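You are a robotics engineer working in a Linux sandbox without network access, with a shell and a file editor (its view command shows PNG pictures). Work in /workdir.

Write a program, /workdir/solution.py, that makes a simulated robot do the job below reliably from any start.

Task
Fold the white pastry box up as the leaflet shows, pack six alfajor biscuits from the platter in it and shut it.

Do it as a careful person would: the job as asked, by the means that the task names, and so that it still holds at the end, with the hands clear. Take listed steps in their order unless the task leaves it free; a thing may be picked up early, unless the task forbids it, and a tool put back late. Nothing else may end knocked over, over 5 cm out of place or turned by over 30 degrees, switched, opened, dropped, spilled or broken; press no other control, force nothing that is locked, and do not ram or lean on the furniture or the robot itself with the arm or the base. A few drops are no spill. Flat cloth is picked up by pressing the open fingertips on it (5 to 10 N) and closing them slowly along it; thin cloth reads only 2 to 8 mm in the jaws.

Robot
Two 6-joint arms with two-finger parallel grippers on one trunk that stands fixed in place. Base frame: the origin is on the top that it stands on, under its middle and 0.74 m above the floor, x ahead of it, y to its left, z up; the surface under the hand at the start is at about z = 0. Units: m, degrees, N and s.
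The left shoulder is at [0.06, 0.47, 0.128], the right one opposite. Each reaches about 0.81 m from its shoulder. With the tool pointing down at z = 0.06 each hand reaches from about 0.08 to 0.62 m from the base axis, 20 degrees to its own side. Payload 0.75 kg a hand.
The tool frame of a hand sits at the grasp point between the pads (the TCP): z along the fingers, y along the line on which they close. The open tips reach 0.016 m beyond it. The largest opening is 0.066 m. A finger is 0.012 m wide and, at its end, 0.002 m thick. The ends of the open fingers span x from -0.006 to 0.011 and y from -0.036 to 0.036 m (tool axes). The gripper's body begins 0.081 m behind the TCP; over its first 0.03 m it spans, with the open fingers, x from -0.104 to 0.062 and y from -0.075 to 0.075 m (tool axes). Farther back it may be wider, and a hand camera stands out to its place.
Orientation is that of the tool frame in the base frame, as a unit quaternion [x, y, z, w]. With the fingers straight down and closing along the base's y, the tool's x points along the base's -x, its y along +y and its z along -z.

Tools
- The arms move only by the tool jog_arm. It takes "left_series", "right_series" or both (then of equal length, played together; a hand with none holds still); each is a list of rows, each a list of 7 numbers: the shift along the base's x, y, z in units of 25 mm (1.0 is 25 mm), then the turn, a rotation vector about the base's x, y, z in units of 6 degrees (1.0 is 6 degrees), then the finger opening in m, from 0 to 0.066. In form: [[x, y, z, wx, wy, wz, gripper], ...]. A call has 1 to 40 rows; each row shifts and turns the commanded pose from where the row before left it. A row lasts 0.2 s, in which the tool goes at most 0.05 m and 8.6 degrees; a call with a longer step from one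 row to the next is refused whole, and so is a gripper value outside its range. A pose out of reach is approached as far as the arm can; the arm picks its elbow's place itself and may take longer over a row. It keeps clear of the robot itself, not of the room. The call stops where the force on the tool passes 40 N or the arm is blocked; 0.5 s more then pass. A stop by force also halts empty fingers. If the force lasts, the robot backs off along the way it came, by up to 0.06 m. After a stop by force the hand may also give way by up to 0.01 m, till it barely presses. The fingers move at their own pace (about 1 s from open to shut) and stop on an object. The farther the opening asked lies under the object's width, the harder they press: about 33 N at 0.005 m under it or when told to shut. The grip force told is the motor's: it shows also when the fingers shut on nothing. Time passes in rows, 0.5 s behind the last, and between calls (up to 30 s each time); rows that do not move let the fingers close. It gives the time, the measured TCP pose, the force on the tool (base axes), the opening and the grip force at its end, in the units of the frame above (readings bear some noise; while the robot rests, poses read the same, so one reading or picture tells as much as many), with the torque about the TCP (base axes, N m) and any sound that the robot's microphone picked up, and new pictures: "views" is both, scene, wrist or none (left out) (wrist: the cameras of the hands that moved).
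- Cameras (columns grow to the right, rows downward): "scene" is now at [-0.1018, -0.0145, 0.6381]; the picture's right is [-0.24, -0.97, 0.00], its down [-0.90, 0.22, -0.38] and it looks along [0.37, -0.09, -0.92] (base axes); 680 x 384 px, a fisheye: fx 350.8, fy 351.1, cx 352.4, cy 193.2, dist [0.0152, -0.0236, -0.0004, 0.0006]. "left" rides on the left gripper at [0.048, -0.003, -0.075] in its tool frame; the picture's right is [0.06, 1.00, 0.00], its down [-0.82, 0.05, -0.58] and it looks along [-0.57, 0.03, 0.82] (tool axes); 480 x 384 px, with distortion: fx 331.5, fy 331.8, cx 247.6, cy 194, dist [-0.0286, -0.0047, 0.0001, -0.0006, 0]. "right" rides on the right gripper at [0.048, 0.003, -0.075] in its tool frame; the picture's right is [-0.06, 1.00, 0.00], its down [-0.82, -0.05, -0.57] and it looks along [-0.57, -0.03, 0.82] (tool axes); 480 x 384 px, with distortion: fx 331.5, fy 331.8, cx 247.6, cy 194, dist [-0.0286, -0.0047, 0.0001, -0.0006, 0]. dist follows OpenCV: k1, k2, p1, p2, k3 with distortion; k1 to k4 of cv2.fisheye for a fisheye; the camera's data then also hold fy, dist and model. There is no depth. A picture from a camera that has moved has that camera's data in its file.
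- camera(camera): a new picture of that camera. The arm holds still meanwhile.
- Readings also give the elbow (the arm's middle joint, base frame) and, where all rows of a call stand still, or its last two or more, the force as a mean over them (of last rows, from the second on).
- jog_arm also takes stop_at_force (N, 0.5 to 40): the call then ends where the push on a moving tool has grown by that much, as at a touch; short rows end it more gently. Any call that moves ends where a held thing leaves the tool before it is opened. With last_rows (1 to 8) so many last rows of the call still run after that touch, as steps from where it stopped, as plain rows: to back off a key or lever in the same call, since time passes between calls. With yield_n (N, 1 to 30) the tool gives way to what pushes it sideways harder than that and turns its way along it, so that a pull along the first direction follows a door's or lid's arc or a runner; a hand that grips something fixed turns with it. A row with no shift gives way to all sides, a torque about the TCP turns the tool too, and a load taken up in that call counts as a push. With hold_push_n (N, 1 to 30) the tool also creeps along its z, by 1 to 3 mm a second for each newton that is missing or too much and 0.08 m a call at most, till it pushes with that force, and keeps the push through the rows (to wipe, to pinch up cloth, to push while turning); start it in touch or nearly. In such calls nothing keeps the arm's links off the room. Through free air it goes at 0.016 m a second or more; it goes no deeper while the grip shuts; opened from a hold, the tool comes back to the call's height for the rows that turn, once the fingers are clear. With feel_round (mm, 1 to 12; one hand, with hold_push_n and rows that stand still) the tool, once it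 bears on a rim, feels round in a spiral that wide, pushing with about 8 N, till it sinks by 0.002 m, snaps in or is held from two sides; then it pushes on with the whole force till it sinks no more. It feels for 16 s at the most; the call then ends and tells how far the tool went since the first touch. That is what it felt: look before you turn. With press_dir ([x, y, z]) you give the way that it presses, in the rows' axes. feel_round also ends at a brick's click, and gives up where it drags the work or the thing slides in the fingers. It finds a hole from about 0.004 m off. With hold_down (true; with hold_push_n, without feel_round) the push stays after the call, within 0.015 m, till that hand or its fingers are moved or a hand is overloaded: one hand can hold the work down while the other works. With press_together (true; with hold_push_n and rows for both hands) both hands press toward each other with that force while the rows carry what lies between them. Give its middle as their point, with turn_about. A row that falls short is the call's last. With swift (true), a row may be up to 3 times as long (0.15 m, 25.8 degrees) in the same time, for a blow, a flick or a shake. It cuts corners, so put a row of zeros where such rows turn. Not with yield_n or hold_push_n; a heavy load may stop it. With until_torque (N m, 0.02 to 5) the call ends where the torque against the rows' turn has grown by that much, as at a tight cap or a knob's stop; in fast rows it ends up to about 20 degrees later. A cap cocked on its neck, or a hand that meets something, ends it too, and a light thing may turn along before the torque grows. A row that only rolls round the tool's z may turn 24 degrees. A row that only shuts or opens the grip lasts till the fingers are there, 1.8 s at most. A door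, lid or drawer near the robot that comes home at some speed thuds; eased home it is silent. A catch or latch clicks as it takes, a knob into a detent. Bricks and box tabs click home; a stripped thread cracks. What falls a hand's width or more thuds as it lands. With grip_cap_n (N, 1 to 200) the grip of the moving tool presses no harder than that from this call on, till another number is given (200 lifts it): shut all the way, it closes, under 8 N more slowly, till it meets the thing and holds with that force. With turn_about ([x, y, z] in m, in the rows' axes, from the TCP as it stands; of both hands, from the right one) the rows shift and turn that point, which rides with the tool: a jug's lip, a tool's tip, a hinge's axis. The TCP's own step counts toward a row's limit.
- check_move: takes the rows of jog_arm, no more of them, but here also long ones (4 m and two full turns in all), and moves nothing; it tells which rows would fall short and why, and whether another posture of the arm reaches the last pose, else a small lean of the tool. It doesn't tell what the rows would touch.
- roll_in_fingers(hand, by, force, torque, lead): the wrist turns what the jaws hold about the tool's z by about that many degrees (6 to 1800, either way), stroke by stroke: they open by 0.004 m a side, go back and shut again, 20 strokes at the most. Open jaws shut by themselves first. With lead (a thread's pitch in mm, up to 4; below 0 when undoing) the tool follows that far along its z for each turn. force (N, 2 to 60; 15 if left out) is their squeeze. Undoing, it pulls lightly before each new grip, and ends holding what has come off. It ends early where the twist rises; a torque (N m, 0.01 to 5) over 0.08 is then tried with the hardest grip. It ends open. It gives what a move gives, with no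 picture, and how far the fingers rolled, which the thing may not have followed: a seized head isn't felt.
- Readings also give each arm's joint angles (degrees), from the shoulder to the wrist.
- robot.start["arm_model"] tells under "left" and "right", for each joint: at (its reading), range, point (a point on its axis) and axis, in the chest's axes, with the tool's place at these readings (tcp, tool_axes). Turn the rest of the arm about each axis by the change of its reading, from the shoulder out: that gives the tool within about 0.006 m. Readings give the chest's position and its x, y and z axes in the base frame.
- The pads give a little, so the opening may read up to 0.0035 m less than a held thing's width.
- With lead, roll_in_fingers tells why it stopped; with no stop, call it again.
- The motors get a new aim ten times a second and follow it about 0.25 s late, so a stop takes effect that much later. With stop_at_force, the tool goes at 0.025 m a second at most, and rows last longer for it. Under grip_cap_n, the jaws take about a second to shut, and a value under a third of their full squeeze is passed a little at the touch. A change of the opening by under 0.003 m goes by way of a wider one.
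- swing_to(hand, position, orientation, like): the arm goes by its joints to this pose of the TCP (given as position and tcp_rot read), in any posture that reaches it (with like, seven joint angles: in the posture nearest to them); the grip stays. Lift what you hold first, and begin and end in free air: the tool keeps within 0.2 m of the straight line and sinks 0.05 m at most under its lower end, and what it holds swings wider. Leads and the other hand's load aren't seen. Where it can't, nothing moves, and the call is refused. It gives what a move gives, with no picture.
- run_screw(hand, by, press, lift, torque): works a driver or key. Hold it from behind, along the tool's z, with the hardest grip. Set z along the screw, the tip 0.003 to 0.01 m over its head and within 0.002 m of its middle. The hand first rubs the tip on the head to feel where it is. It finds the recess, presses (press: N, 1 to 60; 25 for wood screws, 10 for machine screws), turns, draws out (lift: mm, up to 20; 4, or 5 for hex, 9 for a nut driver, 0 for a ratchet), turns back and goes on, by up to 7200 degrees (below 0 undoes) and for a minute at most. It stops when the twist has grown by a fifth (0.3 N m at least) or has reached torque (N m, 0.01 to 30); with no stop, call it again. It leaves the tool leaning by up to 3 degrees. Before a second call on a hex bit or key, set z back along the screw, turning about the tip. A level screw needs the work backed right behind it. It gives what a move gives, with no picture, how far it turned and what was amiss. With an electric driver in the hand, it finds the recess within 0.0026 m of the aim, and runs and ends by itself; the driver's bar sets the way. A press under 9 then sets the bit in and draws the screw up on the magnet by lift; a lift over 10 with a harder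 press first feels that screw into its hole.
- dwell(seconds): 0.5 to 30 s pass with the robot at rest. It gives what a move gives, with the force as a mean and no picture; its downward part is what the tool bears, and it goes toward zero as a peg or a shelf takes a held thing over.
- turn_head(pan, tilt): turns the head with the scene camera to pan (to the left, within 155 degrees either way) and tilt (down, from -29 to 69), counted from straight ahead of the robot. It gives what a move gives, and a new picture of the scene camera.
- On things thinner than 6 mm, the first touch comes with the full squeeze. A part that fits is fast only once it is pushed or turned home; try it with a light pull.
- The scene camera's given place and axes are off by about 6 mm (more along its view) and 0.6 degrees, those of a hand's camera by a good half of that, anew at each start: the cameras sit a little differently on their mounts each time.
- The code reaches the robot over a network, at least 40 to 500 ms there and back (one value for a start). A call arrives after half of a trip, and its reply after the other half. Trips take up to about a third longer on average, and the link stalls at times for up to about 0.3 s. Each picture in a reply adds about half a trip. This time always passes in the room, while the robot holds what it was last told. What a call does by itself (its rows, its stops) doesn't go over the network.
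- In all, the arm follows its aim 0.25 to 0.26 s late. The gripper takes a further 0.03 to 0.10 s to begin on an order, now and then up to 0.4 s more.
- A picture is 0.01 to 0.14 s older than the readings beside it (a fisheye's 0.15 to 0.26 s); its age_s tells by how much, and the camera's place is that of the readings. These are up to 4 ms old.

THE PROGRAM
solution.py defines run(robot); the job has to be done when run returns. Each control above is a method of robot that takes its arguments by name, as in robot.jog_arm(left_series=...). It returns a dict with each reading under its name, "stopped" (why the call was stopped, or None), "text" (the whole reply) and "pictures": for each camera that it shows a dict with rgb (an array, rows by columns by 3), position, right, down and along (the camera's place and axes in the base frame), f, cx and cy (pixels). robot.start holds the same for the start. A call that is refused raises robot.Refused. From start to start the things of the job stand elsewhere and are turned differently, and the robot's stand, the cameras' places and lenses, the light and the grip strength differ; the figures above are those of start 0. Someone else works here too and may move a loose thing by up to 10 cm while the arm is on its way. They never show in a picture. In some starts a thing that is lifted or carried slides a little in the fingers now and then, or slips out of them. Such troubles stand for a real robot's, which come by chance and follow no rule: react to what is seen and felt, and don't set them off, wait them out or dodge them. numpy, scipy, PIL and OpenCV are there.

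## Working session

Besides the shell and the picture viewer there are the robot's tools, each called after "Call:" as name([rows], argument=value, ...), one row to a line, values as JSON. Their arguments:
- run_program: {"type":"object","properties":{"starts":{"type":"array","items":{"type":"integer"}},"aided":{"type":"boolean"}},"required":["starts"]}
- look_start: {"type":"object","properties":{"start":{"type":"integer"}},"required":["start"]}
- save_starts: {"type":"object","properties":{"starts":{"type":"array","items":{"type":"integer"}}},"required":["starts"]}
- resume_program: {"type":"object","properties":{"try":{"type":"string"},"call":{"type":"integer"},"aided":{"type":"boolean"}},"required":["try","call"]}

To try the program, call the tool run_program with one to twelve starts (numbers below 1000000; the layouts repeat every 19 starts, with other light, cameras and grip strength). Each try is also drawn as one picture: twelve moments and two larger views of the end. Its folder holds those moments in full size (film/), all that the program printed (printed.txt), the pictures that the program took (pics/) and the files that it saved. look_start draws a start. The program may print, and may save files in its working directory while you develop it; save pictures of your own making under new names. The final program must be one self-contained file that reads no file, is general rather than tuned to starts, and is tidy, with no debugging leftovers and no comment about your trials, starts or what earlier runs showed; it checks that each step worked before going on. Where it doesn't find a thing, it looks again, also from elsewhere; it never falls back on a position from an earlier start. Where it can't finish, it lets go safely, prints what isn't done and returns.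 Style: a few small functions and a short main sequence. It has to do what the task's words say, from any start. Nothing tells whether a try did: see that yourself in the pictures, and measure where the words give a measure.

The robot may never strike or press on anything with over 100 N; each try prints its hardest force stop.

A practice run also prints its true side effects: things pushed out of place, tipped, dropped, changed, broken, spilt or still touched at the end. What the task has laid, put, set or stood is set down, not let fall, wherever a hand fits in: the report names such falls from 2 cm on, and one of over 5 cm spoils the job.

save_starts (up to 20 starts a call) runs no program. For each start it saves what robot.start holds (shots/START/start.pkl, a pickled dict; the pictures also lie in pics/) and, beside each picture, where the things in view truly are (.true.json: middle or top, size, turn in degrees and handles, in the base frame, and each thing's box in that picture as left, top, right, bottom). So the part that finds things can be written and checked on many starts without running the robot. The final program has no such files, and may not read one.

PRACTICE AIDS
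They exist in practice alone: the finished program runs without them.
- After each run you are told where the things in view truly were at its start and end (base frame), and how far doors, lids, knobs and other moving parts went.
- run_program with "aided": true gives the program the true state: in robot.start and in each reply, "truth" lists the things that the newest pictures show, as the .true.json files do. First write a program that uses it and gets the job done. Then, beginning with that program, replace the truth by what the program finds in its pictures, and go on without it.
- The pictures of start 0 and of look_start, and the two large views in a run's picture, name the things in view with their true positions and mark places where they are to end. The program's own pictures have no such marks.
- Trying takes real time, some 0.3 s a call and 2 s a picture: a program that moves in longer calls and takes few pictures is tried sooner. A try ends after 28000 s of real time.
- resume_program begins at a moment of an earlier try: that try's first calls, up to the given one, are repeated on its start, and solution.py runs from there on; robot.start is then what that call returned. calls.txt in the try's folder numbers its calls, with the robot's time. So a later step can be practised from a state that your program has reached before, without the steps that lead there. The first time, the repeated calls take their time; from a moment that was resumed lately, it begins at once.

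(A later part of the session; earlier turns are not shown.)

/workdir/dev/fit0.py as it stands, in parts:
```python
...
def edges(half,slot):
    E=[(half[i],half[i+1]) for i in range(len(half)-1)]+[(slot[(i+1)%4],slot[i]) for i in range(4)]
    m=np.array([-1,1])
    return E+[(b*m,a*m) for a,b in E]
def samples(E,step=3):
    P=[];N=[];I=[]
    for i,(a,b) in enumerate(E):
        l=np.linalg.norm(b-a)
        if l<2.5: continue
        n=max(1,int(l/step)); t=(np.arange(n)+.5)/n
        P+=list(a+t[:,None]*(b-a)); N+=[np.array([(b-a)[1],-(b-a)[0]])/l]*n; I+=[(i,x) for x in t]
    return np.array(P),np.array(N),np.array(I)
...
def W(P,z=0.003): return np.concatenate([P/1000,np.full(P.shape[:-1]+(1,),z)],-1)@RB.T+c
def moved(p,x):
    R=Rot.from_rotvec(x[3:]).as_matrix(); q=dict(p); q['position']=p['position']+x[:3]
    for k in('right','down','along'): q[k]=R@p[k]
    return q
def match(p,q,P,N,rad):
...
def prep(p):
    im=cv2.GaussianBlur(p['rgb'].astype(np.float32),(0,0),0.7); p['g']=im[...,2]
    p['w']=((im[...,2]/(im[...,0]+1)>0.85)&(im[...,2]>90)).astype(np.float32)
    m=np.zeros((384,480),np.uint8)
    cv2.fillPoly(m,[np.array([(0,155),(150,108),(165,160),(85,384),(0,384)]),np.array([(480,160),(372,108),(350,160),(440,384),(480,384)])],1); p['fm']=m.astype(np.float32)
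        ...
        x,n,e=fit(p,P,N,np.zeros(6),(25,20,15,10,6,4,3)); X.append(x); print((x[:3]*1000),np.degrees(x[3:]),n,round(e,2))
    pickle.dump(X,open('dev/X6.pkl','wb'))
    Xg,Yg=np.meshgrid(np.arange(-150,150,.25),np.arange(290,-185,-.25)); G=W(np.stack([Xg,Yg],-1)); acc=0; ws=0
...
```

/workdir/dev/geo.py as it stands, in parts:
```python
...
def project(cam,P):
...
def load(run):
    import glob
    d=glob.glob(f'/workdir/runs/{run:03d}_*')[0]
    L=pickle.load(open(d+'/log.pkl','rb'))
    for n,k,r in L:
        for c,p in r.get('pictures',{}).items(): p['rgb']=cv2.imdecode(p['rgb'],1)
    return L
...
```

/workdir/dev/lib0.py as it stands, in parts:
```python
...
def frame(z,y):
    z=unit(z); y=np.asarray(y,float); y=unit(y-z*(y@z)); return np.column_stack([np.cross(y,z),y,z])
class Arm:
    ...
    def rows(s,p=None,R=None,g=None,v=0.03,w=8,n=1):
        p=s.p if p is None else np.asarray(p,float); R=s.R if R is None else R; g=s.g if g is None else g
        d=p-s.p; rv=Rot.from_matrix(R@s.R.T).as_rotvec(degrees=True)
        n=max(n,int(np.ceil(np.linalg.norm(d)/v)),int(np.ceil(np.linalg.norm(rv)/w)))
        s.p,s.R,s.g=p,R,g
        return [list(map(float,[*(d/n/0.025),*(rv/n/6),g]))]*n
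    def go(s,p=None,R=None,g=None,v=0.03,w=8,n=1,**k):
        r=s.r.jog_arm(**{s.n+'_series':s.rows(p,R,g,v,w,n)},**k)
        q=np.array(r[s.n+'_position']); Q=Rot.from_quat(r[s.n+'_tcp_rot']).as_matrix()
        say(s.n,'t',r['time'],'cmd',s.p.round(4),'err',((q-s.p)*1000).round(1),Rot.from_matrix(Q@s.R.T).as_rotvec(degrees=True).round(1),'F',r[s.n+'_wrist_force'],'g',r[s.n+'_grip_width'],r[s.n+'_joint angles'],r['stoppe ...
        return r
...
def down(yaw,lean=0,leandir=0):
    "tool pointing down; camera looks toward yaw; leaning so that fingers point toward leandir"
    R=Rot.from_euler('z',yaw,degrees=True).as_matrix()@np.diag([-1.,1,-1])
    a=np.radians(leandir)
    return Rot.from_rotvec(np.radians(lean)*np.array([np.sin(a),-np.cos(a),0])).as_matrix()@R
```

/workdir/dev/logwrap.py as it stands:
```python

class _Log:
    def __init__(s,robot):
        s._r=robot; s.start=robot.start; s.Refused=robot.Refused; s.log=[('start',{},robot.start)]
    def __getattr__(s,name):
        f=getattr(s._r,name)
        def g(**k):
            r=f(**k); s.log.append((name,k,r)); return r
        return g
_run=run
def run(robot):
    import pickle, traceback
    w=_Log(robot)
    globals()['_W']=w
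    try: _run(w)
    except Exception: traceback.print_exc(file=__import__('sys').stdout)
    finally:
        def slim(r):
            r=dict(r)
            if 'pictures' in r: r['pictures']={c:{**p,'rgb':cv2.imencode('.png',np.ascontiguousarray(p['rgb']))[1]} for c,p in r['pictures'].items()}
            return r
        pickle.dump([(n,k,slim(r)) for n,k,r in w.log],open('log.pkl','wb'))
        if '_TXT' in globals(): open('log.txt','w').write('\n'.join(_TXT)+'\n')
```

View /workdir/view/a.png

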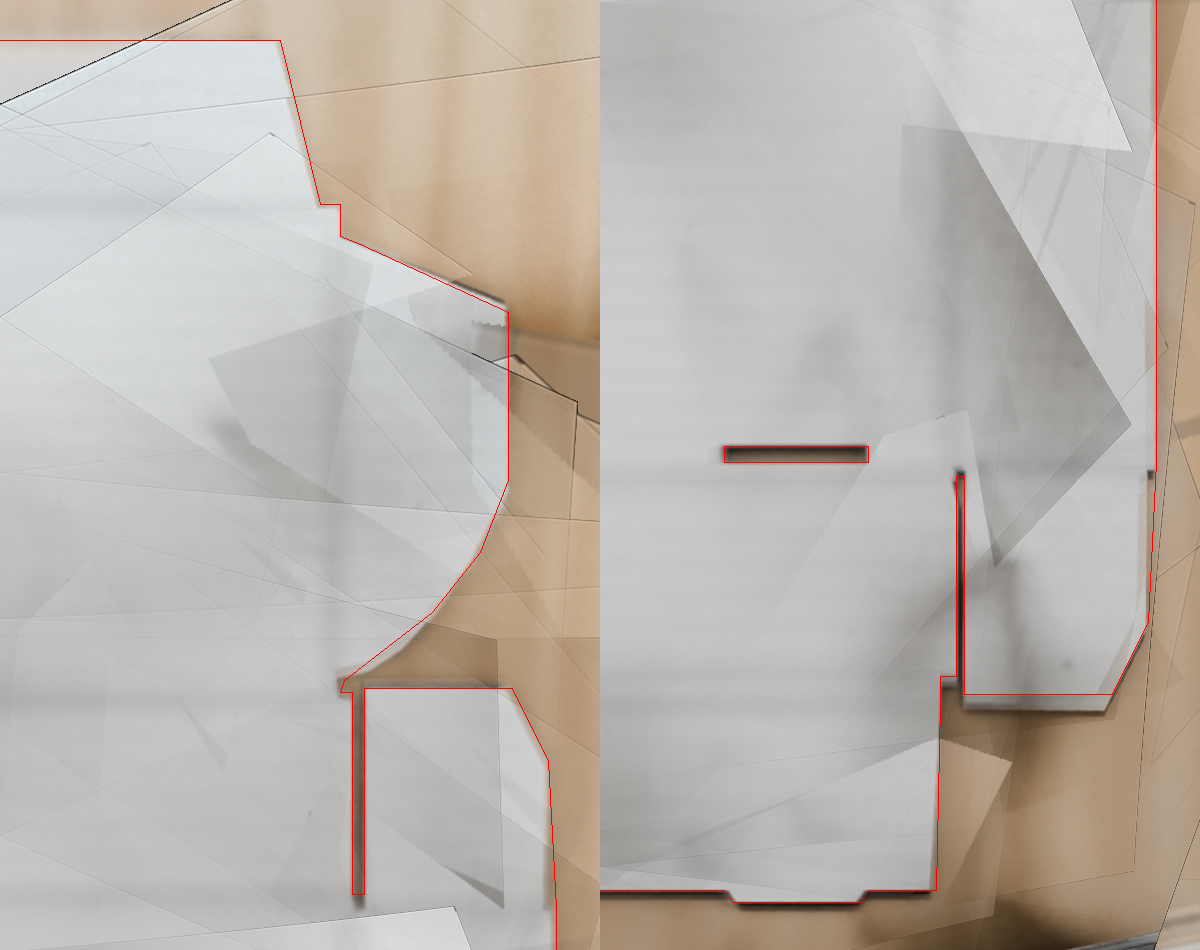

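```bash
cd /workdir; cat > dev/kin.py <<'E'
import numpy as np
from scipy.spatial.transform import Rotation as Rot
# own convention: q = yaw(+z), shoulder, elbow, forearm roll, wrist pitch, wrist roll (rad)
def rx(a): c,s=np.cos(a),np.sin(a); return np.array([[1,0,0],[0,c,-s],[0,s,c]])
def ry(a): c,s=np.cos(a),np.sin(a); return np.array([[c,0,s],[0,1,0],[-s,0,c]])
def rz(a): c,s=np.cos(a),np.sin(a); return np.array([[c,-s,0],[s,c,0],[0,0,1]])
TOOL=np.array([[0,0,1.],[0,1,0],[-1,0,0]])
def chain(side,q,L=(0.05955,0.3,0.3,0.2,0.128)):
    p=np.array([0.06,0.47*side,L[4]]); P=[p,p]; R=rz(q[0]); A=[R[:,2],R[:,1]]; R=R@ry(q[1]); Rs=[rz(q[0]),R]
    p=p+R@[L[0],0,L[1]]; P.append(p); A.append(R[:,1]); R=R@ry(q[2]); Rs.append(R)
    p=p+R@[L[2],0,0]; P+=[p,p,p]; A.append(R[:,0]); R=R@rx(q[3]); Rs.append(R); A.append(R[:,1]); R=R@ry(q[4]); Rs.append(R); A.append(R[:,0]); R=R@rx(q[5]); Rs.append(R)
    return p+R@[L[3],0,0],R@TOOL,np.array(P),np.array(A),Rs
def fk(side,q): return chain(side,q)[:2]
def jac(side,q):
    p,R,P,A,_=chain(side,q); return np.vstack([np.cross(A,p-P).T,A.T])
def from_reading(side,j):
    j=np.radians(j); s=-side
    return np.array([s*j[0],j[1],j[3]-np.radians(78.77),s*j[4],j[5],s*j[6]])
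def ik(side,p,R,q):
    q=np.array(q,float)
    for _ in range(30):
        a,B=fk(side,q); e=np.r_[p-a,Rot.from_matrix(R@B.T).as_rotvec()]
        if abs(e).max()<1e-8: break
        d=np.linalg.solve(jac(side,q),e); q+=d*min(1,.5/abs(d).max())
    return q
E
python3 - <<'E'
import sys; sys.path.insert(0,'dev')
from geo import *; from kin import *
from scipy.optimize import least_squares
np.set_printoptions(suppress=True,linewidth=200,precision=3)
L=load(6)
for nm,side in (('left',1),('right',-1)):
    D=[r for n,k,r in L if nm+'_position' in r]
    def res(x):
        o=[]
        for r in D:
            p,R=chain(side,from_reading(side,r[nm+'_joint angles'])+x[:6],x[6:])[:2]
            o.append(np.r_[(p-r[nm+'_position'])*1000,Rot.from_matrix(R@Rot.from_quat(r[nm+'_tcp_rot']).as_matrix().T).as_rotvec(degrees=True)])
        return np.array(o)
    x0=np.r_[np.zeros(6),0.05955,0.3,0.3,0.2,0.128]
    print(res(x0)[:3])
    r=least_squares(lambda x:np.r_[res(x).ravel(),(x-x0)*10],x0); print(np.degrees(r.x[:6]),r.x[6:]*1000,res(r.x).std(0))
    C=[]
    for r in D:
        if nm in r.get('pictures',{}):
            p=r['pictures'][nm]; R=Rot.from_quat(r[nm+'_tcp_rot']).as_matrix()
            C.append(np.r_[(p['position']-r[nm+'_position'])@R*1000,p['right']@R,p['along']@R])
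    print(np.mean(C,0),np.std(C,0),p['f'],p['cx'],p['cy'])
E
```

```text
[[-38.552   5.347 -55.019   1.456  11.251   0.017]
 [-39.275  10.719 -54.227   2.921  10.777  -0.102]
 [-39.565  11.386 -54.339   3.087  10.876   0.003]]
[-0.012 -5.364 -5.866  0.04  -0.047 -0.063] [ 87.388 293.198 299.891 199.858 128.151] [0.198 0.25  0.258 0.054 0.067 0.062]
[ 47.639  -2.444 -73.947   0.059   0.998   0.     -0.572   0.034   0.819] [0.276 0.388 0.245 0.001 0.    0.002 0.001 0.001 0.001] 331.5 247.6 194.0
[[-50.015  -0.148 -54.018   0.025  11.372   0.092]
 [-50.015  -0.148 -53.918   0.014  11.372  -0.022]
 [-39.406 -11.372 -54.565  -3.103  10.87   -0.032]]
[ 0.003 -5.367 -5.869 -0.021 -0.06   0.051] [ 87.378 293.059 299.779 199.832 128.048] [0.182 0.181 0.258 0.058 0.067 0.053]
[ 48.025   3.488 -74.048  -0.06    0.998  -0.001  -0.575  -0.034   0.817] [0.444 0.208 0.207 0.001 0.    0.002 0.001 0.001 0.001] 331.5 247.6 194.0
```

```bash
cd /workdir; sed -i 's/78.77/90/' dev/kin.py; cat > dev/fit1.py <<'E'
import sys; sys.path.insert(0,'dev')
from fit0 import *; from kin import *
L=load(6); X=pickle.load(open('dev/X6.pkl','rb'))
D=[(c_,p,r) for n,k,r in L[1:] for c_,p in r.get('pictures',{}).items() if c_!='scene']
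names='iw_y tab_y tab0 tab1 tab2 tab3 iw_x0 iw_x1 fw_y fw_x ear_x0 fe_y fe_cx fe_cy ear_x1 side_x be_cy be_cx be_y bw_x bw_y lid_x w0y w1x w1y w2x w2y w3x w3y w4y w5y fl_x0 fl_x1 fl_y s0 s1 s2 s3'.split()
v0=np.array([-169.4,-172.4,31,33,65,67,84,85,-116.5,89,91,-121.6,126,-101,137,139.4,100,127,119.2,88,117,85,120,103,131,117,148,127,170,214,231,80,70,281.3,31,67,-61.5,-57.5])
def shape(v):
    g=type('g',(),dict(zip(names,v)))
    half=np.array([(0,g.iw_y),(g.tab0,g.iw_y),(g.tab1,g.tab_y),(g.tab2,g.tab_y),(g.tab3,g.iw_y),(g.iw_x0,g.iw_y),(g.iw_x1,-123.4),(g.iw_x1,g.fw_y),(g.fw_x,g.fw_y),(g.fw_x,-66.5),(g.ear_x0,-66.5),(g.ear_x0,g.fe_y),(g.fe_cx,g.fe_y),(g.ear_x1,g.fe_cy),(g.ear_x1,-63.2),(g.side_x,-63.2),(g.side_x,63.2),(g.ear_x1,63.2),(g.ear_x1,g.be_cy),(g.be_cx,g.be_y),(g.ear_x0,g.be_y),(g.ear_x0,66.5),(g.bw_x,66.5),(g.bw_x,g.bw_y),(g.lid_x,g.bw_y),(g.lid_x,g.w0y),(g.w1x,g.w1y),(g.w2x,g.w2y),(g.w3x,g.w3y),(g.w3x,g.w4y),(g.lid_x,g.w5y),(g.lid_x,239.3),(g.fl_x0,239.3),(g.fl_x1,g.fl_y),(0,g.fl_y)])
    slot=np.array([(g.s0,g.s2),(g.s1,g.s2),(g.s1,g.s3),(g.s0,g.s3)])
    return half,slot
def cam(c_,p,r,x):
    side=1 if c_=='left' else -1; q=from_reading(side,r[c_+'_joint angles'])
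    a,A=fk(side,q); b,B=fk(side,q+x[:6]); o=dict(p)
    o['position']=b+B@(A.T@(p['position']-a)+x[6:9]); M=B@Rot.from_rotvec(x[9:12]).as_matrix()@A.T
    for k in('right','down','along'): o[k]=M@p[k]
    return o
for c_,p,r in D: prep(p)
n=len(D); nv=len(v0)
def cams(x): return [moved(cam(c_,p,r,x[nv+(c_=='left')*12:][:12]),x[nv+24+6*i:][:6]) for i,(c_,p,r) in enumerate(D)]
x=np.r_[v0,np.zeros(24+6*n)]
C=[moved(p,xx) for (c_,p,r),xx in zip(D,X)]
from scipy.sparse import lil_matrix
for rad in (8,5,3,2.5):
    P,N,I=samples(edges(*shape(x[:nv])),4); M=[match(p,q,P,N,rad) for (c_,p,r),q in zip(D,C)]
    def res(x):
        E=np.array(edges(*shape(x[:nv]))); e=E[I[:,0].astype(int)]; w=W(e[:,0]+I[:,1:]*(e[:,1]-e[:,0]))
        o=[((project(q,w[ok])-m[ok])*nn[ok]).sum(1) for q,(ok,m,nn) in zip(cams(x),M)]
        o=np.concatenate(o); o=np.sign(o)*np.sqrt(np.log1p((o/(rad/4))**2))*rad/4
        sv=np.array([.05 if k in('tab_y','side_x','fl_y') else 3 for k in names])
        return np.r_[o,(x[:nv]-v0)/sv,x[nv:nv+24]/np.tile([.03]*6+[.003]*3+[.006]*3,2),x[nv+24:]/np.tile([.002]*3+[.01]*3,n)]
    if rad==8:
        for k,s in ((0,-1),(12,1)): x[nv+k+5]=np.radians(3.3 if s<0 else -2.1)
    for it in range(5):
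        r0=res(x); J=np.array([(res(x+np.eye(len(x))[i]*1e-6)-r0)/1e-6 for i in range(len(x))]).T
        x=x-np.linalg.lstsq(J,r0,rcond=None)[0]
    C=cams(x); print(rad,np.median(abs(res(x))))
print(dict(zip(names,x[:nv].round(1).tolist())))
for k in (0,12): y=x[nv+k:][:12]; print(np.degrees(y[:6]),y[6:9]*1000,np.degrees(y[9:]))
for i,((c_,p,r),q) in enumerate(zip(D,C)):
    y=x[nv+24+6*i:][:6]; R=Rot.from_quat(r[c_+'_tcp_rot']).as_matrix()
    d=np.array(r[c_+'_position'])-p['position']; tip=y[:3]+np.cross(y[3:],d)
    A=np.array([p[k] for k in('right','down','along')]); B=np.array([q[k] for k in('right','down','along')])
    print(c_,'resid tcp',tip*1000,np.degrees(y[3:]),'total',(q['position']+B.T@A@d-r[c_+'_position'])*1000,r[c_+'_wrist_force'])
pickle.dump([{k:v for k,v in q.items() if k not in('rgb','g','w','fm')} for q in C],open('dev/C6.pkl','wb'))
E
time python3 dev/fit1.py
```

```text
8 4.100020989577375
5 0.18318907386410968
3 0.1743687010859514
2.5 0.17760801952679406
{'iw_y': -169.6, 'tab_y': -172.4, 'tab0': 31.3, 'tab1': 33.3, 'tab2': 64.5, 'tab3': 66.5, 'iw_x0': 83.5, 'iw_x1': 86.3, 'fw_y': -115.2, 'fw_x': 90.3, 'ear_x0': 92.5, 'fe_y': -121.5, 'fe_cx': 127.3, 'fe_cy': -101.5, 'ear_x1': 137.4, 'side_x': 139.4, 'be_cy': 102.2, 'be_cx': 127.4, 'be_y': 122.2, 'bw_x': 89.4, 'bw_y': 119.6, 'lid_x': 85.4, 'w0y': 122.4, 'w1x': 102.2, 'w1y': 131.9, 'w2x': 115.9, 'w2y': 149.2, 'w3x': 126.9, 'w3y': 170.5, 'w4y': 218.2, 'w5y': 234.4, 'fl_x0': 80.5, 'fl_x1': 68.5, 'fl_y': 281.3, 's0': 30.7, 's1': 67.3, 's2': -60.5, 's3': -56.4}
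[-0.66 -0.08  0.36  0.87 -0.06  2.34] [ 2.94 -0.54 -2.95] [ 0.2  -0.07  0.12]
[ 2.16 -5.52 -1.23 -6.16  6.94 -4.88] [-2.24  4.23 -4.5 ] [-0.76 -0.23 -0.24]
right resid tcp [-0.46 -0.4  -0.09] [-0.19  0.    0.  ] total [ 0.1  -5.37  1.19] [-1.7, -5.8, -1.2]
right resid tcp [-0.22 -0.46  0.02] [-0.09  0.03  0.  ] total [ 2.56 -5.23  2.57] [-6.1, -7.8, 0.3]
right resid tcp [-0.35 -0.23  0.09] [-0.13  0.14  0.07] total [ 2.41 -4.71  1.96] [4.5, 8.4, 0.1]
right resid tcp [-0.17 -1.44 -0.01] [-0.26 -0.16 -0.15] total [-1.66 -6.64  0.88] [2.3, 7.8, -0.6]
right resid tcp [ 0.12 -0.22  0.2 ] [-0.04 -0.03 -0.01] total [ 0.29 -5.62  1.52] [-4.9, -5.2, -1.3]
right resid tcp [ 0.57 -0.03  1.  ] [ 0.06  0.02 -0.09] total [ 1.11 -5.41  2.4 ] [4.3, 5.5, -0.1]
right resid tcp [ 0.03 -1.67 -0.52] [-0.27 -0.24 -0.12] total [-0.73 -7.46  0.65] [-0.2, -5.4, -1.3]
right resid tcp [1.02 0.3  1.19] [ 0.41 -0.15 -0.14] total [ 0.9  -3.71  2.89] [-4.7, -2.5, -1.0]
right resid tcp [-1.    1.87 -0.93] [0.35 0.35 0.33] total [-1.65 -1.36  1.18] [-1.6, -11.5, -0.3]
right resid tcp [ 1.63 -0.46  0.05] [ 0.05 -0.13 -0.24] total [ 0.22 -5.16  2.15] [4.6, 6.0, -1.5]
right resid tcp [ 0.4  -0.17  0.43] [-0.02 -0.14 -0.1 ] total [-1.54 -4.48  1.66] [5.5, 4.8, -0.1]
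right resid tcp [ 0.27 -0.66  0.94] [-0.07 -0.1  -0.12] total [-0.73 -4.31  3.02] [-3.4, -3.5, -2.7]
right resid tcp [0.05 0.08 0.57] [-0.04 -0.07 -0.  ] total [ 1.03 -3.95  3.17] [-6.4, -4.7, -1.7]
right resid tcp [-0.38  0.25 -0.15] [0.03 0.17 0.06] total [ 1.9  -3.37  1.7 ] [0.9, 1.6, 2.8]
right resid tcp [ 1.16 -0.02 -2.31] [ 0.11 -0.4  -0.11] total [-0.28 -3.69  0.08] [5.6, 5.5, -1.6]
right resid tcp [-0.73  0.6   0.26] [-0.25  0.11  0.07] total [ 1.24 -4.75  1.37] [-2.6, -6.2, 0.0]
left resid tcp [ 0.36 -1.35  1.42] [-0.45 -0.19 -0.06] total [ 4.08 23.87 41.14] [-0.9, 8.5, 0.8]
left resid tcp [ 1.32 -0.55  0.34] [-0.14 -0.39 -0.09] total [-2.05 18.73 62.7 ] [-3.4, 6.0, 0.1]
left resid tcp [-1.01 -0.07  0.  ] [-0.05  0.09  0.01] total [-2.93  9.48 54.3 ] [3.2, -7.3, -2.7]
left resid tcp [-6.41 -3.6   0.96] [-0.55  0.69 -1.47] total [-3.58  7.6  45.15] [2.1, -9.7, -2.6]
left resid tcp [ 1.48 -2.11  2.53] [-0.57 -0.63 -0.07] total [ 3.01 18.47 52.84] [-1.1, 10.3, -1.4]
left resid tcp [ 2.07 -0.53  0.08] [-0.11 -0.4   0.61] total [-3.86 11.49 54.59] [-4.6, 8.9, -1.1]
left resid tcp [ 2.48 -0.55 -0.31] [ 0.06 -0.68  0.41] total [-4.5  10.52 56.34] [-5.6, 10.4, -2.3]
left resid tcp [ 4.01 -3.17  1.12] [-0.89 -0.81  1.29] total [-0.26 -1.96 61.42] [7.1, -9.4, -1.1]
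left resid tcp [ 0.24 -0.02  0.24] [-0.03 -0.09  0.02] total [-0.82 28.23 45.61] [-0.9, 6.5, -0.3]
left resid tcp [0.93 2.03 0.53] [ 0.44 -0.28  0.35] total [-3.67 29.72 53.81] [-1.4, 11.5, -1.7]
left resid tcp [ 1.68  3.01 -4.2 ] [ 1.64 -0.71  0.12] total [-2.82 13.61 52.23] [-4.9, 10.4, -2.2]
left resid tcp [ -6.43   3.83 -10.6 ] [ 3.38  2.49 -1.3 ] total [-19.96  18.75  20.14] [3.9, -5.7, 0.5]
left resid tcp [ 0.78 -0.71  0.42] [-0.22 -0.18  0.01] total [-2.57  7.79 66.3 ] [-9.0, 14.3, -1.7]
left resid tcp [-0.98 -2.9   7.28] [-3.57  0.74 -0.18] total [-12.91  -2.88  68.23] [9.2, -5.2, -0.7]
left resid tcp [ 1.76 -0.42  0.7 ] [-0.22 -0.39  0.34] total [-1.75  7.63 56.42] [-4.7, 9.8, 0.1]
left resid tcp [-0.3  -0.13  0.07] [-0.03  0.04 -0.1 ] total [-3.46 12.55 63.47] [4.3, -6.5, -0.6]
real	0m21.737s
user	0m24.274s
sys	0m0.196s
```

```bash
cd /workdir; python3 - <<'E'
s=open('dev/fit1.py').read()
s=s.replace("o=np.concatenate(o); o=np.sign(o)*np.sqrt(np.log1p((o/(rad/4))**2))*rad/4","o=np.concatenate(o); global last; last=o; o=o*wt")
s=s.replace("    for it in range(5):\n","    wt=1\n    for it in range(5):\n        if it or rad<8: res(x); wt=1/np.sqrt(1+(last/(rad/4))**2)\n")
s=s.replace("for rad in (8,5,3,2.5)","for rad in (8,7,5,3,2.5)")
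open('dev/fit1.py','w').write(s)
E
time python3 dev/fit1.py | cut -c1-700
```

```text
8 0.1590649005121314
7 0.1973559883964742
5 0.2096876937951591
3 0.20555608016274782
2.5 0.2115889595571614
{'iw_y': -169.5, 'tab_y': -172.4, 'tab0': 31.5, 'tab1': 33.5, 'tab2': 64.7, 'tab3': 66.7, 'iw_x0': 83.5, 'iw_x1': 86.4, 'fw_y': -115.5, 'fw_x': 90.6, 'ear_x0': 92.4, 'fe_y': -121.2, 'fe_cx': 127.3, 'fe_cy': -101.1, 'ear_x1': 137.4, 'side_x': 139.3, 'be_cy': 102.9, 'be_cx': 127.2, 'be_y': 122.9, 'bw_x': 89.3, 'bw_y': 120.2, 'lid_x': 85.2, 'w0y': 123.8, 'w1x': 100.9, 'w1y': 131.5, 'w2x': 114.9, 'w2y': 148.6, 'w3x': 126.7, 'w3y': 171.2, 'w4y': 218.6, 'w5y': 235.1, 'fl_x0': 80.6, 'fl_x1': 68.5, 'fl_y': 281.3, 's0': 30.8, 's1': 67.4, 's2': -60.1, 's3': -55.7}
[-0.67 -0.25  0.56  0.89  0.02  2.36] [ 2.76 -1.23 -2.44] [ 0.28 -0.22  0.11]
[ 0.24 -0.19 -0.36 -1.17  0.41 -1.66] [ 1.42 -1.65 -1.71] [ 0.21 -0.13 -0.05]
right resid tcp [-0.96 -0.44  0.16] [-0.13  0.01  0.03] total [-0.02 -6.33  1.01] [-1.7, -5.8, -1.2]
right resid tcp [-0.34 -0.45 -0.18] [-0.01  0.02  0.02] total [ 2.46 -5.8   2.33] [-6.1, -7.8, 0.3]
right resid tcp [-0.81 -0.35 -0.22] [-0.05  0.03  0.02] total [ 1.93 -5.32  1.5 ] [4.5, 8.4, 0.1]
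right resid tcp [-0.55 -0.49  0.24] [-0.15 -0.03 -0.1 ] total [-1.55 -7.2   0.74] [2.3, 7.8, -0.6]
right resid tcp [-0.11 -0.19  0.28] [ 0.01 -0.   -0.01] total [ 0.21 -6.43  1.32] [-4.9, -5.2, -1.3]
right resid tcp [ 0.58 -0.12  1.07] [ 0.07 -0.01 -0.08] total [ 1.02 -6.08  2.09] [4.3, 5.5, -0.1]
right resid tcp [-0.66 -1.21 -0.53] [-0.2  -0.1  -0.08] total [-0.68 -8.29  0.63] [-0.2, -5.4, -1.3]
right resid tcp [1.52 0.22 1.32] [ 0.24 -0.09 -0.05] total [ 0.94 -4.01  2.46] [-4.7, -2.5, -1.0]
right resid tcp [-0.55 -2.21 -1.48] [-0.2  -0.04  0.02] total [-0.73 -7.06  1.18] [-1.6, -11.5, -0.3]
right resid tcp [ 1.72 -0.09  0.27] [ 0.1  -0.1  -0.16] total [ 0.14 -5.88  1.97] [4.6, 6.0, -1.5]
right resid tcp [0.37 0.07 0.81] [ 0.05 -0.09 -0.05] total [-1.53 -5.28  1.31] [5.5, 4.8, -0.1]
right resid tcp [ 0.61 -0.47  1.59] [ 0.05 -0.05 -0.04] total [-0.72 -5.17  2.73] [-3.4, -3.5, -2.7]
right resid tcp [ 0.17 -0.13  0.68] [ 0.05 -0.04  0.01] total [ 0.82 -4.97  2.82] [-6.4, -4.7, -1.7]
right resid tcp [-0.37 -0.22 -0.01] [0.04 0.03 0.05] total [ 1.64 -4.22  1.57] [0.9, 1.6, 2.8]
right resid tcp [ 1.17  0.27 -3.05] [ 0.27 -0.46 -0.07] total [-0.36 -4.53 -0.96] [5.6, 5.5, -1.6]
right resid tcp [-1.04  0.12  0.1 ] [-0.13  0.04  0.05] total [ 1.11 -5.76  1.12] [-2.6, -6.2, 0.0]
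left resid tcp [-0.13 -0.56  0.13] [-0.08 -0.03 -0.01] total [-3.44 -1.19  3.5 ] [-0.9, 8.5, 0.8]
left resid tcp [ 0.36 -0.97  0.48] [-0.06 -0.    0.16] total [-2.58  0.13  6.08] [-3.4, 6.0, 0.1]
left resid tcp [-0.73  0.    0.81] [ 0.09  0.26 -0.18] total [-2.86 -3.21  7.05] [3.2, -7.3, -2.7]
left resid tcp [-0.52  0.22  0.34] [-0.12  0.05 -0.11] total [-3.33  0.93  4.03] [2.1, -9.7, -2.6]
left resid tcp [-0.05 -0.27  0.53] [-0.05 -0.05  0.02] total [-3.95 -0.81  4.34] [-1.1, 10.3, -1.4]
left resid tcp [ 0.06  0.14 -0.23] [-0.06  0.07 -0.05] total [-3.06  0.9   4.78] [-4.6, 8.9, -1.1]
left resid tcp [ 0.19  0.02 -0.35] [-0.02  0.05 -0.02] total [-3.09  0.07  5.2 ] [-5.6, 10.4, -2.3]
left resid tcp [-0.42  0.56 -0.73] [-0.05  0.1  -0.04] total [-1.88  0.5   5.21] [7.1, -9.4, -1.1]
left resid tcp [ 0.18 -0.45  0.91] [-0.09 -0.09  0.02] total [-4.38  0.07  3.3 ] [-0.9, 6.5, -0.3]
left resid tcp [ 0.58 -0.25  0.51] [-0.11 -0.09  0.03] total [-3.37 -1.91  4.33] [-1.4, 11.5, -1.7]
left resid tcp [ 0.62 -0.1   0.34] [ 0.04  0.16 -0.09] total [-1.96  0.84  5.5 ] [-4.9, 10.4, -2.2]
left resid tcp [-0.65  0.06 -0.42] [ 0.07 -0.07  0.11] total [-4.72 -0.22  4.08] [3.9, -5.7, 0.5]
left resid tcp [-0.1  -0.18 -0.31] [-0.07 -0.04  0.03] total [-2.61  0.2   5.89] [-9.0, 14.3, -1.7]
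left resid tcp [ 0.08  0.17 -1.2 ] [ 0.21  0.26 -0.04] total [-0.78  0.24  4.95] [9.2, -5.2, -0.7]
left resid tcp [-0.28  0.17 -0.06] [-0.06  0.09 -0.06] total [-3.15  0.55  4.94] [-4.7, 9.8, 0.1]
left resid tcp [-0.09 -0.06  0.09] [0.15 0.05 0.02] total [-2.61 -1.5   7.51] [4.3, -6.5, -0.6]
real	0m26.318s
user	0m29.561s
sys	0m0.164s
```

```bash
cd /workdir; cat > dev/dyn.py <<'E'
import sys; sys.path.insert(0,'dev')
from geo import *; from kin import *
np.set_printoptions(suppress=True,linewidth=200,precision=2)
L=load(6)
for nm,side in (('right',-1),('left',1)):
    r=L[0][2]; p=np.array(r[nm+'_position']); R=Rot.from_quat(r[nm+'_tcp_rot']).as_matrix(); q=from_reading(side,r[nm+'_joint angles']); k0=0
    for n,k,r in L[1:]:
        if n!='jog_arm' or nm+'_series' not in k: continue
        qs=[q]
        for row in k[nm+'_series']:
            p=p+np.array(row[:3])*.025; R=Rot.from_rotvec(np.array(row[3:6])*6,degrees=True).as_matrix()@R; q=ik(side,p,R,q); qs.append(q)
        qm=from_reading(side,r[nm+'_joint angles']); qm=ik(side,np.array(r[nm+'_position']),Rot.from_quat(r[nm+'_tcp_rot']).as_matrix(),qm)
        tau=jac(side,qm).T@np.r_[r[nm+'_wrist_force'],r[nm+'_wrist_torque']]
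        if abs(qs[-1]-qs[0]).max()>1e-4: dq=np.degrees(qs[-1]-qs[-2]); e0=np.degrees(qm-q)
        if 'views' in k: print(nm[0],'step',dq.round(1),'e0',e0,'e',np.degrees(qm-q),'tau',tau,np.degrees(qm[1:3]).round(0))
E
python3 dev/dyn.py
```

```text
r step [ 3.1  2.6 -1.1 -0.4 -1.8 -4.1] e0 [-0.42 -0.72  0.43  0.46  0.68  0.11] e [-0.19 -0.68  0.29  0.4   0.43  0.04] tau [-0.3   0.44  2.27  0.02  1.47  0.07] [-9. 23.]
r step [-1.7  7.  -8.3  1.7  4.5 -1.1] e0 [ 0.05 -0.79  1.24  0.21 -0.39  0.03] e [-0.07 -0.42  0.77  0.41 -0.19 -0.11] tau [ 0.32  0.35  2.53 -0.11  1.67  0.05] [ 34. -15.]
r step [ 2.  -4.3  3.8 -2.2 -2.5 -2.8] e0 [-0.62  1.64 -0.56  0.89  0.86 -0.51] e [-0.43  1.52 -0.39  0.76  0.7  -0.59] tau [ 0.01 -0.   -2.62  0.08 -1.65 -0.01] [14.  5.]
r step [ 2.1 -2.3  2.1 -1.7  0.5 10.4] e0 [ 0.05  0.71 -0.41 -0.04  0.14 -0.19] e [ 0.18  0.57 -0.22 -0.13  0.22  0.13] tau [ 0.31  0.   -2.49 -0.05 -1.83 -0.  ] [-9. 29.]
r step [-2.6  2.1 -2.2  0.1  0.2 -9.6] e0 [ 0.15 -1.09  0.78  0.38  0.24 -0.15] e [-0.04 -0.95  0.48  0.53  0.34 -0.41] tau [ 0.33  0.37  2.41  0.29  1.33 -0.02] [-1. 21.]
r step [ -4.5  -2.9   6.7   5.   -6.  -10.8] e0 [ 0.25  0.74 -0.66  0.14  1.27  0.13] e [ 0.09  0.44 -0.27  0.45  1.05 -0.12] tau [ 0.06  0.04 -2.09  0.01 -1.13  0.01] [-6. 34.]
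r step [ 6.5  4.1 -3.8 -2.7  6.2 12.4] e0 [-0.16 -1.38  0.92  0.16 -0.3  -0.84] e [ 0.1  -1.11  0.66  0.13 -0.13 -0.6 ] tau [-0.58  0.4   1.93  0.24  0.85  0.04] [ 1. 28.]
r step [ -8.    2.2  -2.9   3.2   4.3 -10.6] e0 [-0.07 -0.88  0.36  0.42  0.38 -0.47] e [-0.46 -0.66 -0.02  0.58  0.74 -0.38] tau [ 0.07  0.12  1.74 -0.2   0.91 -0.01] [-11.  31.]
r step [  2.    7.  -10.4   0.2   6.3   6.5] e0 [ 0.17 -0.62  1.07 -0.61 -0.3  -0.27] e [ 0.23 -0.12  0.25 -0.57  0.3  -0.18] tau [-0.63  0.62  2.94 -0.01  1.88 -0.02] [ 36. -20.]
r step [ -6.6  -2.7   3.5   3.1  -1.2 -11.8] e0 [ 0.68  0.37 -0.06 -0.39  0.39  0.74] e [ 0.28  0.34  0.09 -0.11  0.35  0.19] tau [ 0.24 -0.04 -2.38  0.15 -1.45 -0.05] [-1. 36.]
r step [ 2.2 -5.9  1.  -1.4  3.3  0.8] e0 [-0.42  0.38 -0.41  0.52  0.01 -0.58] e [-0.08  0.24 -0.3   0.19  0.29 -0.14] tau [-0.23 -0.18 -2.31 -0.25 -1.67 -0.03] [-25.  43.]
r step [-1.3  0.7 -0.6  5.2  0.8  1.9] e0 [ 0.4  -1.    0.34 -0.59  0.13  0.44] e [ 0.36 -0.98  0.31 -0.35  0.05  0.54] tau [ 0.32  0.29  1.9  -0.38  0.78 -0.04] [-21.  37.]
r step [ 0.   6.4 -8.  -2.7  5.4 -5.3] e0 [-0.02 -0.93  0.92  0.6  -0.34  0.58] e [-0.03 -0.74  0.49  0.45 -0.06  0.4 ] tau [ 0.56  0.    2.15 -0.01  1.14  0.03] [6. 7.]
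r step [ 1.3 -0.1  0.8 -2.6 -2.6 -5. ] e0 [-0.27 -0.12 -0.88  0.92  1.17  0.04] e [-0.26 -0.08 -0.68  0.87  1.04 -0.27] tau [ 0.06 -0.75 -0.94 -0.02  0.02  0.03] [11.  3.]
r step [-1.2 -1.4  2.1  0.1  0.1  6.2] e0 [ 0.13  0.61 -0.26  0.33  0.17 -0.84] e [ 0.16  0.59 -0.25  0.32  0.34 -0.4 ] tau [ 0.07  0.24 -2.2  -0.05 -1.75  0.02] [ 0. 22.]
r step [ 1.4  1.  -1.6 -1.4 -3.3 -4.8] e0 [-0.32 -0.36  0.29  1.13  0.8  -0.61] e [-0.23 -0.3   0.13  1.06  0.68 -0.6 ] tau [-0.53  0.02  1.98  0.17  1.56  0.04] [6. 9.]
l step [-2.7  4.1 -2.4  2.9 -2.4 -2.1] e0 [ 0.28 -0.6   0.94 -0.27  0.63  0.3 ] e [ 0.12 -0.45  0.81 -0.15  0.39  0.18] tau [ 0.73  0.03  2.62 -0.15  1.77 -0.03] [ 4. 22.]
l step [-0.   0.8  0.   2.2  2.9  7.7] e0 [ 0.04 -5.71 10.53 -3.35 -8.3  -9.27] e [ 0.06 -5.94 10.94 -3.32 -8.59 -9.26] tau [-0.33 -0.35  0.41 -0.16  1.09  0.05] [ 58. -77.]
l step [-1.  -2.4  5.9 -1.4 -7.2 -6.3] e0 [ -2.93  -1.45   5.46   5.26  -5.74 -11.88] e [ -2.91  -1.61   5.78   4.95  -6.05 -12.08] tau [ 0.57  0.48 -2.01  0.04 -1.52  0.02] [21. 10.]
l step [-0.5 -1.4  2.3  2.9 -2.1  4.9] e0 [-0.27 -2.15  6.92 -0.57 -7.54 -7.73] e [-0.35 -2.37  7.35 -0.24 -7.9  -7.74] tau [-0.47  0.47 -2.63  0.01 -1.67 -0.  ] [11. 22.]
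l step [-0.3  2.3 -4.6 -0.4  2.8 -7.3] e0 [ -2.02  -4.61   9.62   3.98  -7.72 -11.26] e [ -2.12  -4.34   9.3    4.05  -7.52 -11.51] tau [ 0.79  1.    3.41 -0.11  1.93  0.  ] [22. -0.]
l step [ 1.   0.5 -1.3  0.   1.9  8.6] e0 [ 0.42 -5.13  9.72 -3.05 -7.98 -6.38] e [ 0.44 -5.2   9.74 -3.   -8.15 -6.28] tau [-0.28  0.58  2.95 -0.09  1.84 -0.02] [22. -7.]
l step [ 1.9  3.1 -5.  -1.2  7.6 -2. ] e0 [ 0.33 -6.29 11.44 -2.62 -9.14 -6.31] e [ 0.38 -6.13 11.13 -2.65 -8.88 -6.42] tau [-0.24  1.05  3.45  0.    2.04  0.05] [ 27. -15.]
l step [ 2.7 -0.6  3.1 -3.8 -4.3  8.2] e0 [ 1.45 -1.9   7.42 -4.75 -5.43 -3.36] e [ 1.62 -1.91  7.6  -5.12 -5.49 -3.09] tau [ 0.45 -0.12 -3.21 -0.12 -2.17  0.  ] [26. -2.]
l step [-3.2  1.6 -3.2  2.6  5.1 -9.3] e0 [ -2.33  -4.43   8.7    3.15  -6.39 -10.71] e [ -2.41  -4.21   8.2    3.18  -5.97 -10.74] tau [ 0.33  0.01  1.77 -0.27  1.3   0.02] [15. -1.]
l step [ 0.8  1.2 -1.6 -2.3 -0.3 -6.2] e0 [ -3.37  -2.93   6.79   5.36  -3.51 -10.45] e [ -3.23  -2.8    6.53   5.1   -3.45 -10.49] tau [ 0.57  0.68  3.2  -0.07  2.21  0.01] [ 26. -17.]
l step [ 0.9  0.5 -0.4 -0.8  0.1  9. ] e0 [ 0.41 -4.95  9.62 -3.27 -7.71 -5.57] e [ 0.43 -4.88  9.43 -3.27 -7.6  -5.46] tau [-0.39  1.23  3.75 -0.02  2.14 -0.01] [23. -6.]
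l step [ 1.7 -7.5  4.6 -0.9  0.4 -4.6] e0 [-1.46 -4.7   5.33  0.27 -5.24 -8.19] e [-1.53 -4.84  5.51  0.46 -5.24 -8.41] tau [ 0.36  0.07 -1.94 -0.08 -1.37 -0.06] [-33.  46.]
l step [ -0.5  16.2 -28.5   1.9  15.5   3.6] e0 [  0.93 -12.65  25.74  -3.43 -16.02  -6.73] e [  0.93 -12.2   24.83  -3.42 -15.66  -6.67] tau [-0.33  1.81  4.02 -0.07  3.09 -0.05] [ 48. -43.]
l step [ 5.  -1.9  1.5 -2.8  1.   5.3] e0 [ 2.66 -0.4   5.1  -5.06 -2.13 -2.3 ] e [ 2.83 -0.51  5.28 -5.29 -2.06 -2.06] tau [ 0.4   0.26 -2.77 -0.35 -2.25  0.02] [12.  5.]
l step [-3.6  4.5 -5.5  2.4  2.9 -4.3] e0 [ 0.67 -5.33 10.42 -3.14 -8.7  -5.61] e [ 0.59 -5.22 10.24 -2.97 -8.83 -5.74] tau [ 0.08  0.49  3.11 -0.09  1.98 -0.02] [27. -6.]
l step [ 0.9 -0.8  1.  -3.4 -0.9 -5.1] e0 [-0.92 -4.66 11.03  0.58 -9.37 -5.57] e [-0.88 -4.74 11.16  0.46 -9.47 -5.58] tau [ 0.61  0.25 -1.7   0.   -1.36  0.01] [ 28. -13.]
```

```bash
cd /workdir; cat > dev/e1.py <<'E'
def run(robot):
    L,R=Arm(robot,'left'),Arm(robot,'right')
    def both(pl,Rl,pr,Rr,g=None,n=1,**k):
        a=L.rows(pl,Rl,g,n=n); b=R.rows(pr,Rr,g,n=n)
        a=a+[[0]*6+[a[-1][6]]]*(len(b)-len(a)); b=b+[[0]*6+[b[-1][6]]]*(len(a)-len(b))
        return robot.jog_arm(left_series=a,right_series=b,**k)
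    both([0.3,0.42,0.12],down(0),[0.3,-0.44,0.12],down(0),0.0)
    m=np.array([1,-1,1])
    for d,n in [((0,0,-.06),6),((0,0,.02),4),((0,0,-.02),4),((0,.03,0),6),((0,-.03,0),6),((.03,0,0),6),((-.03,0,0),6),((0,0,.003),1),((0,0,.003),1),((0,0,.003),1),((0,0,.003),1),((0,0,.003),1),((0,0,.003),1),((0,0,-.048),6)]+[((0,0,-.004),1)]*8+[((0,-.01,0),2)]*3+[((0,.03,0),3)]+[((.01,0,0),2)]*3:
        both(L.p+d,None,R.p+d*m,None,n=n)
    both(L.p+[0,0,.15],None,R.p+[0,0,.15],None,0.066)
    # look at the left fingers
    T=frame([0,-1,0],[-1,0,0])
    if T[2,0]>0: T=frame([0,-1,0],[1,0,0])
    L.go([0.3,0.07,0.16],T)
    for y,roll in ((0.0,0),(0,90),(0,45)):
        L.go(None,Rot.from_euler('y',roll,degrees=True).as_matrix()@T)
        R.go([0.3,-0.06,0.26],down(90,20,90),views='wrist')
        R.go([0.3,-0.12,0.16],down(90,45,90),views='wrist')
        robot.camera(camera='scene')
E
cat dev/lib0.py dev/e1.py dev/logwrap.py > solution.py
```

```text
(no output)
```

Call:
run_program(starts=[12,1])

```text
start 12: the program ran to its end; ended at 70 s after 44 calls; force stops 2, the hardest at 45 N; side effects: none; picture: runs/007_start12/film.png
truly, at the start (base frame, m): white pastry box middle [0.25, -0.077, 0.002], turned 174.0 degrees; alfajor biscuit middle [0.224, 0.169, 0.017], turned 106.0 degrees; white pastry box inside top [0.25, -0.078, 0.003], turned 174.0 degrees; alfajor biscuit middle [0.141, 0.234, 0.017], turned -104.0 degrees; alfajor biscuit middle [0.149, 0.161, 0.017], turned -154.0 degrees; alfajor biscuit middle [0.298, 0.177, 0.017], turned 6.0 degrees; alfajor biscuit middle [0.291, 0.25, 0.017], turned 56.0 degrees; alfajor biscuit middle [0.216, 0.242, 0.017], turned 156.0 degrees; white pastry box left lid wing middle [0.334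, -0.268, 0.002], turned to 0.0 degrees (shut 90.0, open 0.0); white pastry box lid flap middle [0.223, -0.336, 0.002], turned to 0.0 degrees (shut 90.0, open 0.0); white pastry box lid middle [0.232, -0.254, 0.002], turned to -0.0 degrees (shut 90.0, open 0.0); platter middle [0.22, 0.206, 0.006], turned 96.0 degrees; white pastry box left back ear middle [0.354, -0.179, 0.002], turned to 0.0 degrees (shut 90.0, open 0.0); white pastry box back wall middle [0.241, -0.168, 0.002], turned to -0.0 degrees (shut 90.0, open 0.0); white pastry box right lid wing middle [0.129, -0.246, 0.002], turned to 0.0 degrees (shut 90.0, open 0.0); white pastry box left side middle [0.364, -0.089, 0.002], turned to -0.0 degrees (shut 90.0, open 0.0)
truly, at the end (base frame, m): white pastry box middle [0.25, -0.077, 0.002], turned 174.0 degrees; alfajor biscuit middle [0.224, 0.169, 0.017], turned 106.0 degrees; white pastry box inside top [0.25, -0.078, 0.003], turned 174.0 degrees; alfajor biscuit middle [0.141, 0.234, 0.017], turned -104.0 degrees; alfajor biscuit middle [0.149, 0.161, 0.017], turned -154.0 degrees; alfajor biscuit middle [0.298, 0.177, 0.017], turned 6.0 degrees; alfajor biscuit middle [0.291, 0.25, 0.017], turned 56.0 degrees; alfajor biscuit middle [0.216, 0.242, 0.017], turned 156.0 degrees; white pastry box inner wall middle [0.266, 0.071, 0.002], turned to -0.0 degrees (shut 90.0, open 0.0); white pastry box left back ear middle [0.354, -0.179, 0.002], turned to 0.0 degrees (shut 90.0, open 0.0); white pastry box back wall middle [0.241, -0.168, 0.002], turned to -0.0 degrees (shut 90.0, open 0.0); white pastry box left side middle [0.364, -0.089, 0.002], turned to -0.0 degrees (shut 90.0, open 0.0); white pastry box wall top middle [0.263, 0.043, 0.002],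 turned to -0.0 degrees (shut 90.0, open 0.0); white pastry box front wall middle [0.26, 0.015, 0.002], turned to -0.0 degrees (shut 90.0, open 0.0); white pastry box left front ear middle [0.373, 0.003, 0.002], turned to -0.0 degrees (shut 90.0, open 0.0); white pastry box left lid wing middle [0.334, -0.268, 0.002], turned to 0.0 degrees (shut 90.0, open 0.0)
truly, parts that move: white pastry box left lid wing turns from 90 (shut) to 0 (open) degrees: 0 at the start, 0 to 0 on the way, 0 at the end; white pastry box lid flap turns from 90 (shut) to 0 (open) degrees: 0 at the start, 0 to 0 on the way, 0 at the end; white pastry box lid turns from 90 (shut) to 0 (open) degrees: -0 at the start, -0 to -0 on the way, -0 at the end; white pastry box left back ear turns from 90 (shut) to 0 (open) degrees: 0 at the start, 0 to 0 on the way, 0 at the end; white pastry box back wall turns from 90 (shut) to 0 (open) degrees: -0 at the start, -0 to -0 on the way, -0 at the end; white pastry box right lid wing turns from 90 (shut) to 0 (open) degrees: 0 at the start, 0 to 0 on the way, 0 at the end; white pastry box left side turns from 90 (shut) to 0 (open) degrees: -0 at the start, -0 to -0 on the way, -0 at the end; white pastry box right back ear turns from 90 (shut) to 0 (open) degrees: 0 at the start, 0 to 0 on the way, 0 at the end

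start 1: the program ran to its end; ended at 69 s after 44 calls; force stops 2, the hardest at 46 N; side effects: none; picture: runs/007_start1/film.png
truly, at the start (base frame, m): white pastry box middle [0.249, -0.073, 0.002], turned -173.0 degrees; alfajor biscuit middle [0.264, 0.237, 0.017], turned 57.0 degrees; white pastry box inside top [0.249, -0.074, 0.003], turned -173.0 degrees; alfajor biscuit middle [0.124, 0.145, 0.017], turned -153.0 degrees; alfajor biscuit middle [0.273, 0.164, 0.017], turned 7.0 degrees; alfajor biscuit middle [0.115, 0.219, 0.017], turned -103.0 degrees; alfajor biscuit middle [0.199, 0.154, 0.017], turned 107.0 degrees; alfajor biscuit middle [0.189, 0.228, 0.017], turned 157.0 degrees; white pastry box lid flap middle [0.28, -0.331, 0.002], turned to 0.0 degrees (shut 90.0, open 0.0); white pastry box left lid wing middle [0.373, -0.24, 0.002], turned to 0.0 degrees (shut 90.0, open 0.0); white pastry box lid middle [0.27, -0.25, 0.002], turned to -0.0 degrees (shut 90.0, open 0.0); platter middle [0.194, 0.191, 0.006], turned 97.0 degrees; white pastry box right lid wing middle [0.168, -0.265, 0.002], turned to 0.0 degrees (shut 90.0, open 0.0); white pastry box left back ear middle [0.373, -0.149, 0.002], turned to 0.0 degrees (shut 90.0, open 0.0); white pastry box back wall middle [0.26, -0.164, 0.002], turned to -0.0 degrees (shut 90.0, open 0.0); white pastry box inner wall middle [0.231, 0.074, 0.002], turned to -0.0 degrees (shut 90.0, open 0.0)
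truly, at the end (base frame, m): white pastry box middle [0.249, -0.073, 0.002], turned -173.0 degrees; alfajor biscuit middle [0.264, 0.237, 0.017], turned 57.0 degrees; white pastry box inside top [0.249, -0.074, 0.003], turned -173.0 degrees; alfajor biscuit middle [0.124, 0.145, 0.017], turned -153.0 degrees; alfajor biscuit middle [0.273, 0.164, 0.017], turned 7.0 degrees; alfajor biscuit middle [0.115, 0.219, 0.017], turned -103.0 degrees; alfajor biscuit middle [0.199, 0.154, 0.017], turned 107.0 degrees; alfajor biscuit middle [0.189, 0.228, 0.017], turned 157.0 degrees; white pastry box back wall middle [0.26, -0.164, 0.002], turned to -0.0 degrees (shut 90.0, open 0.0); white pastry box left back ear middle [0.373, -0.149, 0.002], turned to 0.0 degrees (shut 90.0, open 0.0); white pastry box left front ear middle [0.351, 0.033, 0.002], turned to -0.0 degrees (shut 90.0, open 0.0); white pastry box left side middle [0.362, -0.059, 0.002], turned to -0.0 degrees (shut 90.0, open 0.0); white pastry box inner wall middle [0.231, 0.074, 0.002], turned to -0.0 degrees (shut 90.0, open 0.0); white pastry box wall top middle [0.234, 0.047, 0.002], turned to -0.0 degrees (shut 90.0, open 0.0); white pastry box front wall middle [0.238, 0.019, 0.002], turned to -0.0 degrees (shut 90.0, open 0.0); white pastry box lid middle [0.27, -0.25, 0.002], turned to -0.0 degrees (shut 90.0, open 0.0)
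truly, parts that move: white pastry box lid flap turns from 90 (shut) to 0 (open) degrees: 0 at the start, 0 to 0 on the way, 0 at the end; white pastry box left lid wing turns from 90 (shut) to 0 (open) degrees: 0 at the start, 0 to 0 on the way, 0 at the end; white pastry box lid turns from 90 (shut) to 0 (open) degrees: -0 at the start, -0 to -0 on the way, -0 at the end; white pastry box right lid wing turns from 90 (shut) to 0 (open) degrees: 0 at the start, 0 to 0 on the way, 0 at the end; white pastry box left back ear turns from 90 (shut) to 0 (open) degrees: 0 at the start, 0 to 0 on the way, 0 at the end; white pastry box back wall turns from 90 (shut) to 0 (open) degrees: -0 at the start, -0 to -0 on the way, -0 at the end; white pastry box inner wall turns from 90 (shut) to 0 (open) degrees: -0 at the start, -0 to -0 on the way, -0 at the end; white pastry box right back ear turns from 90 (shut) to 0 (open) degrees: 0 at the start, 0 to 0 on the way, 0 at the end
```

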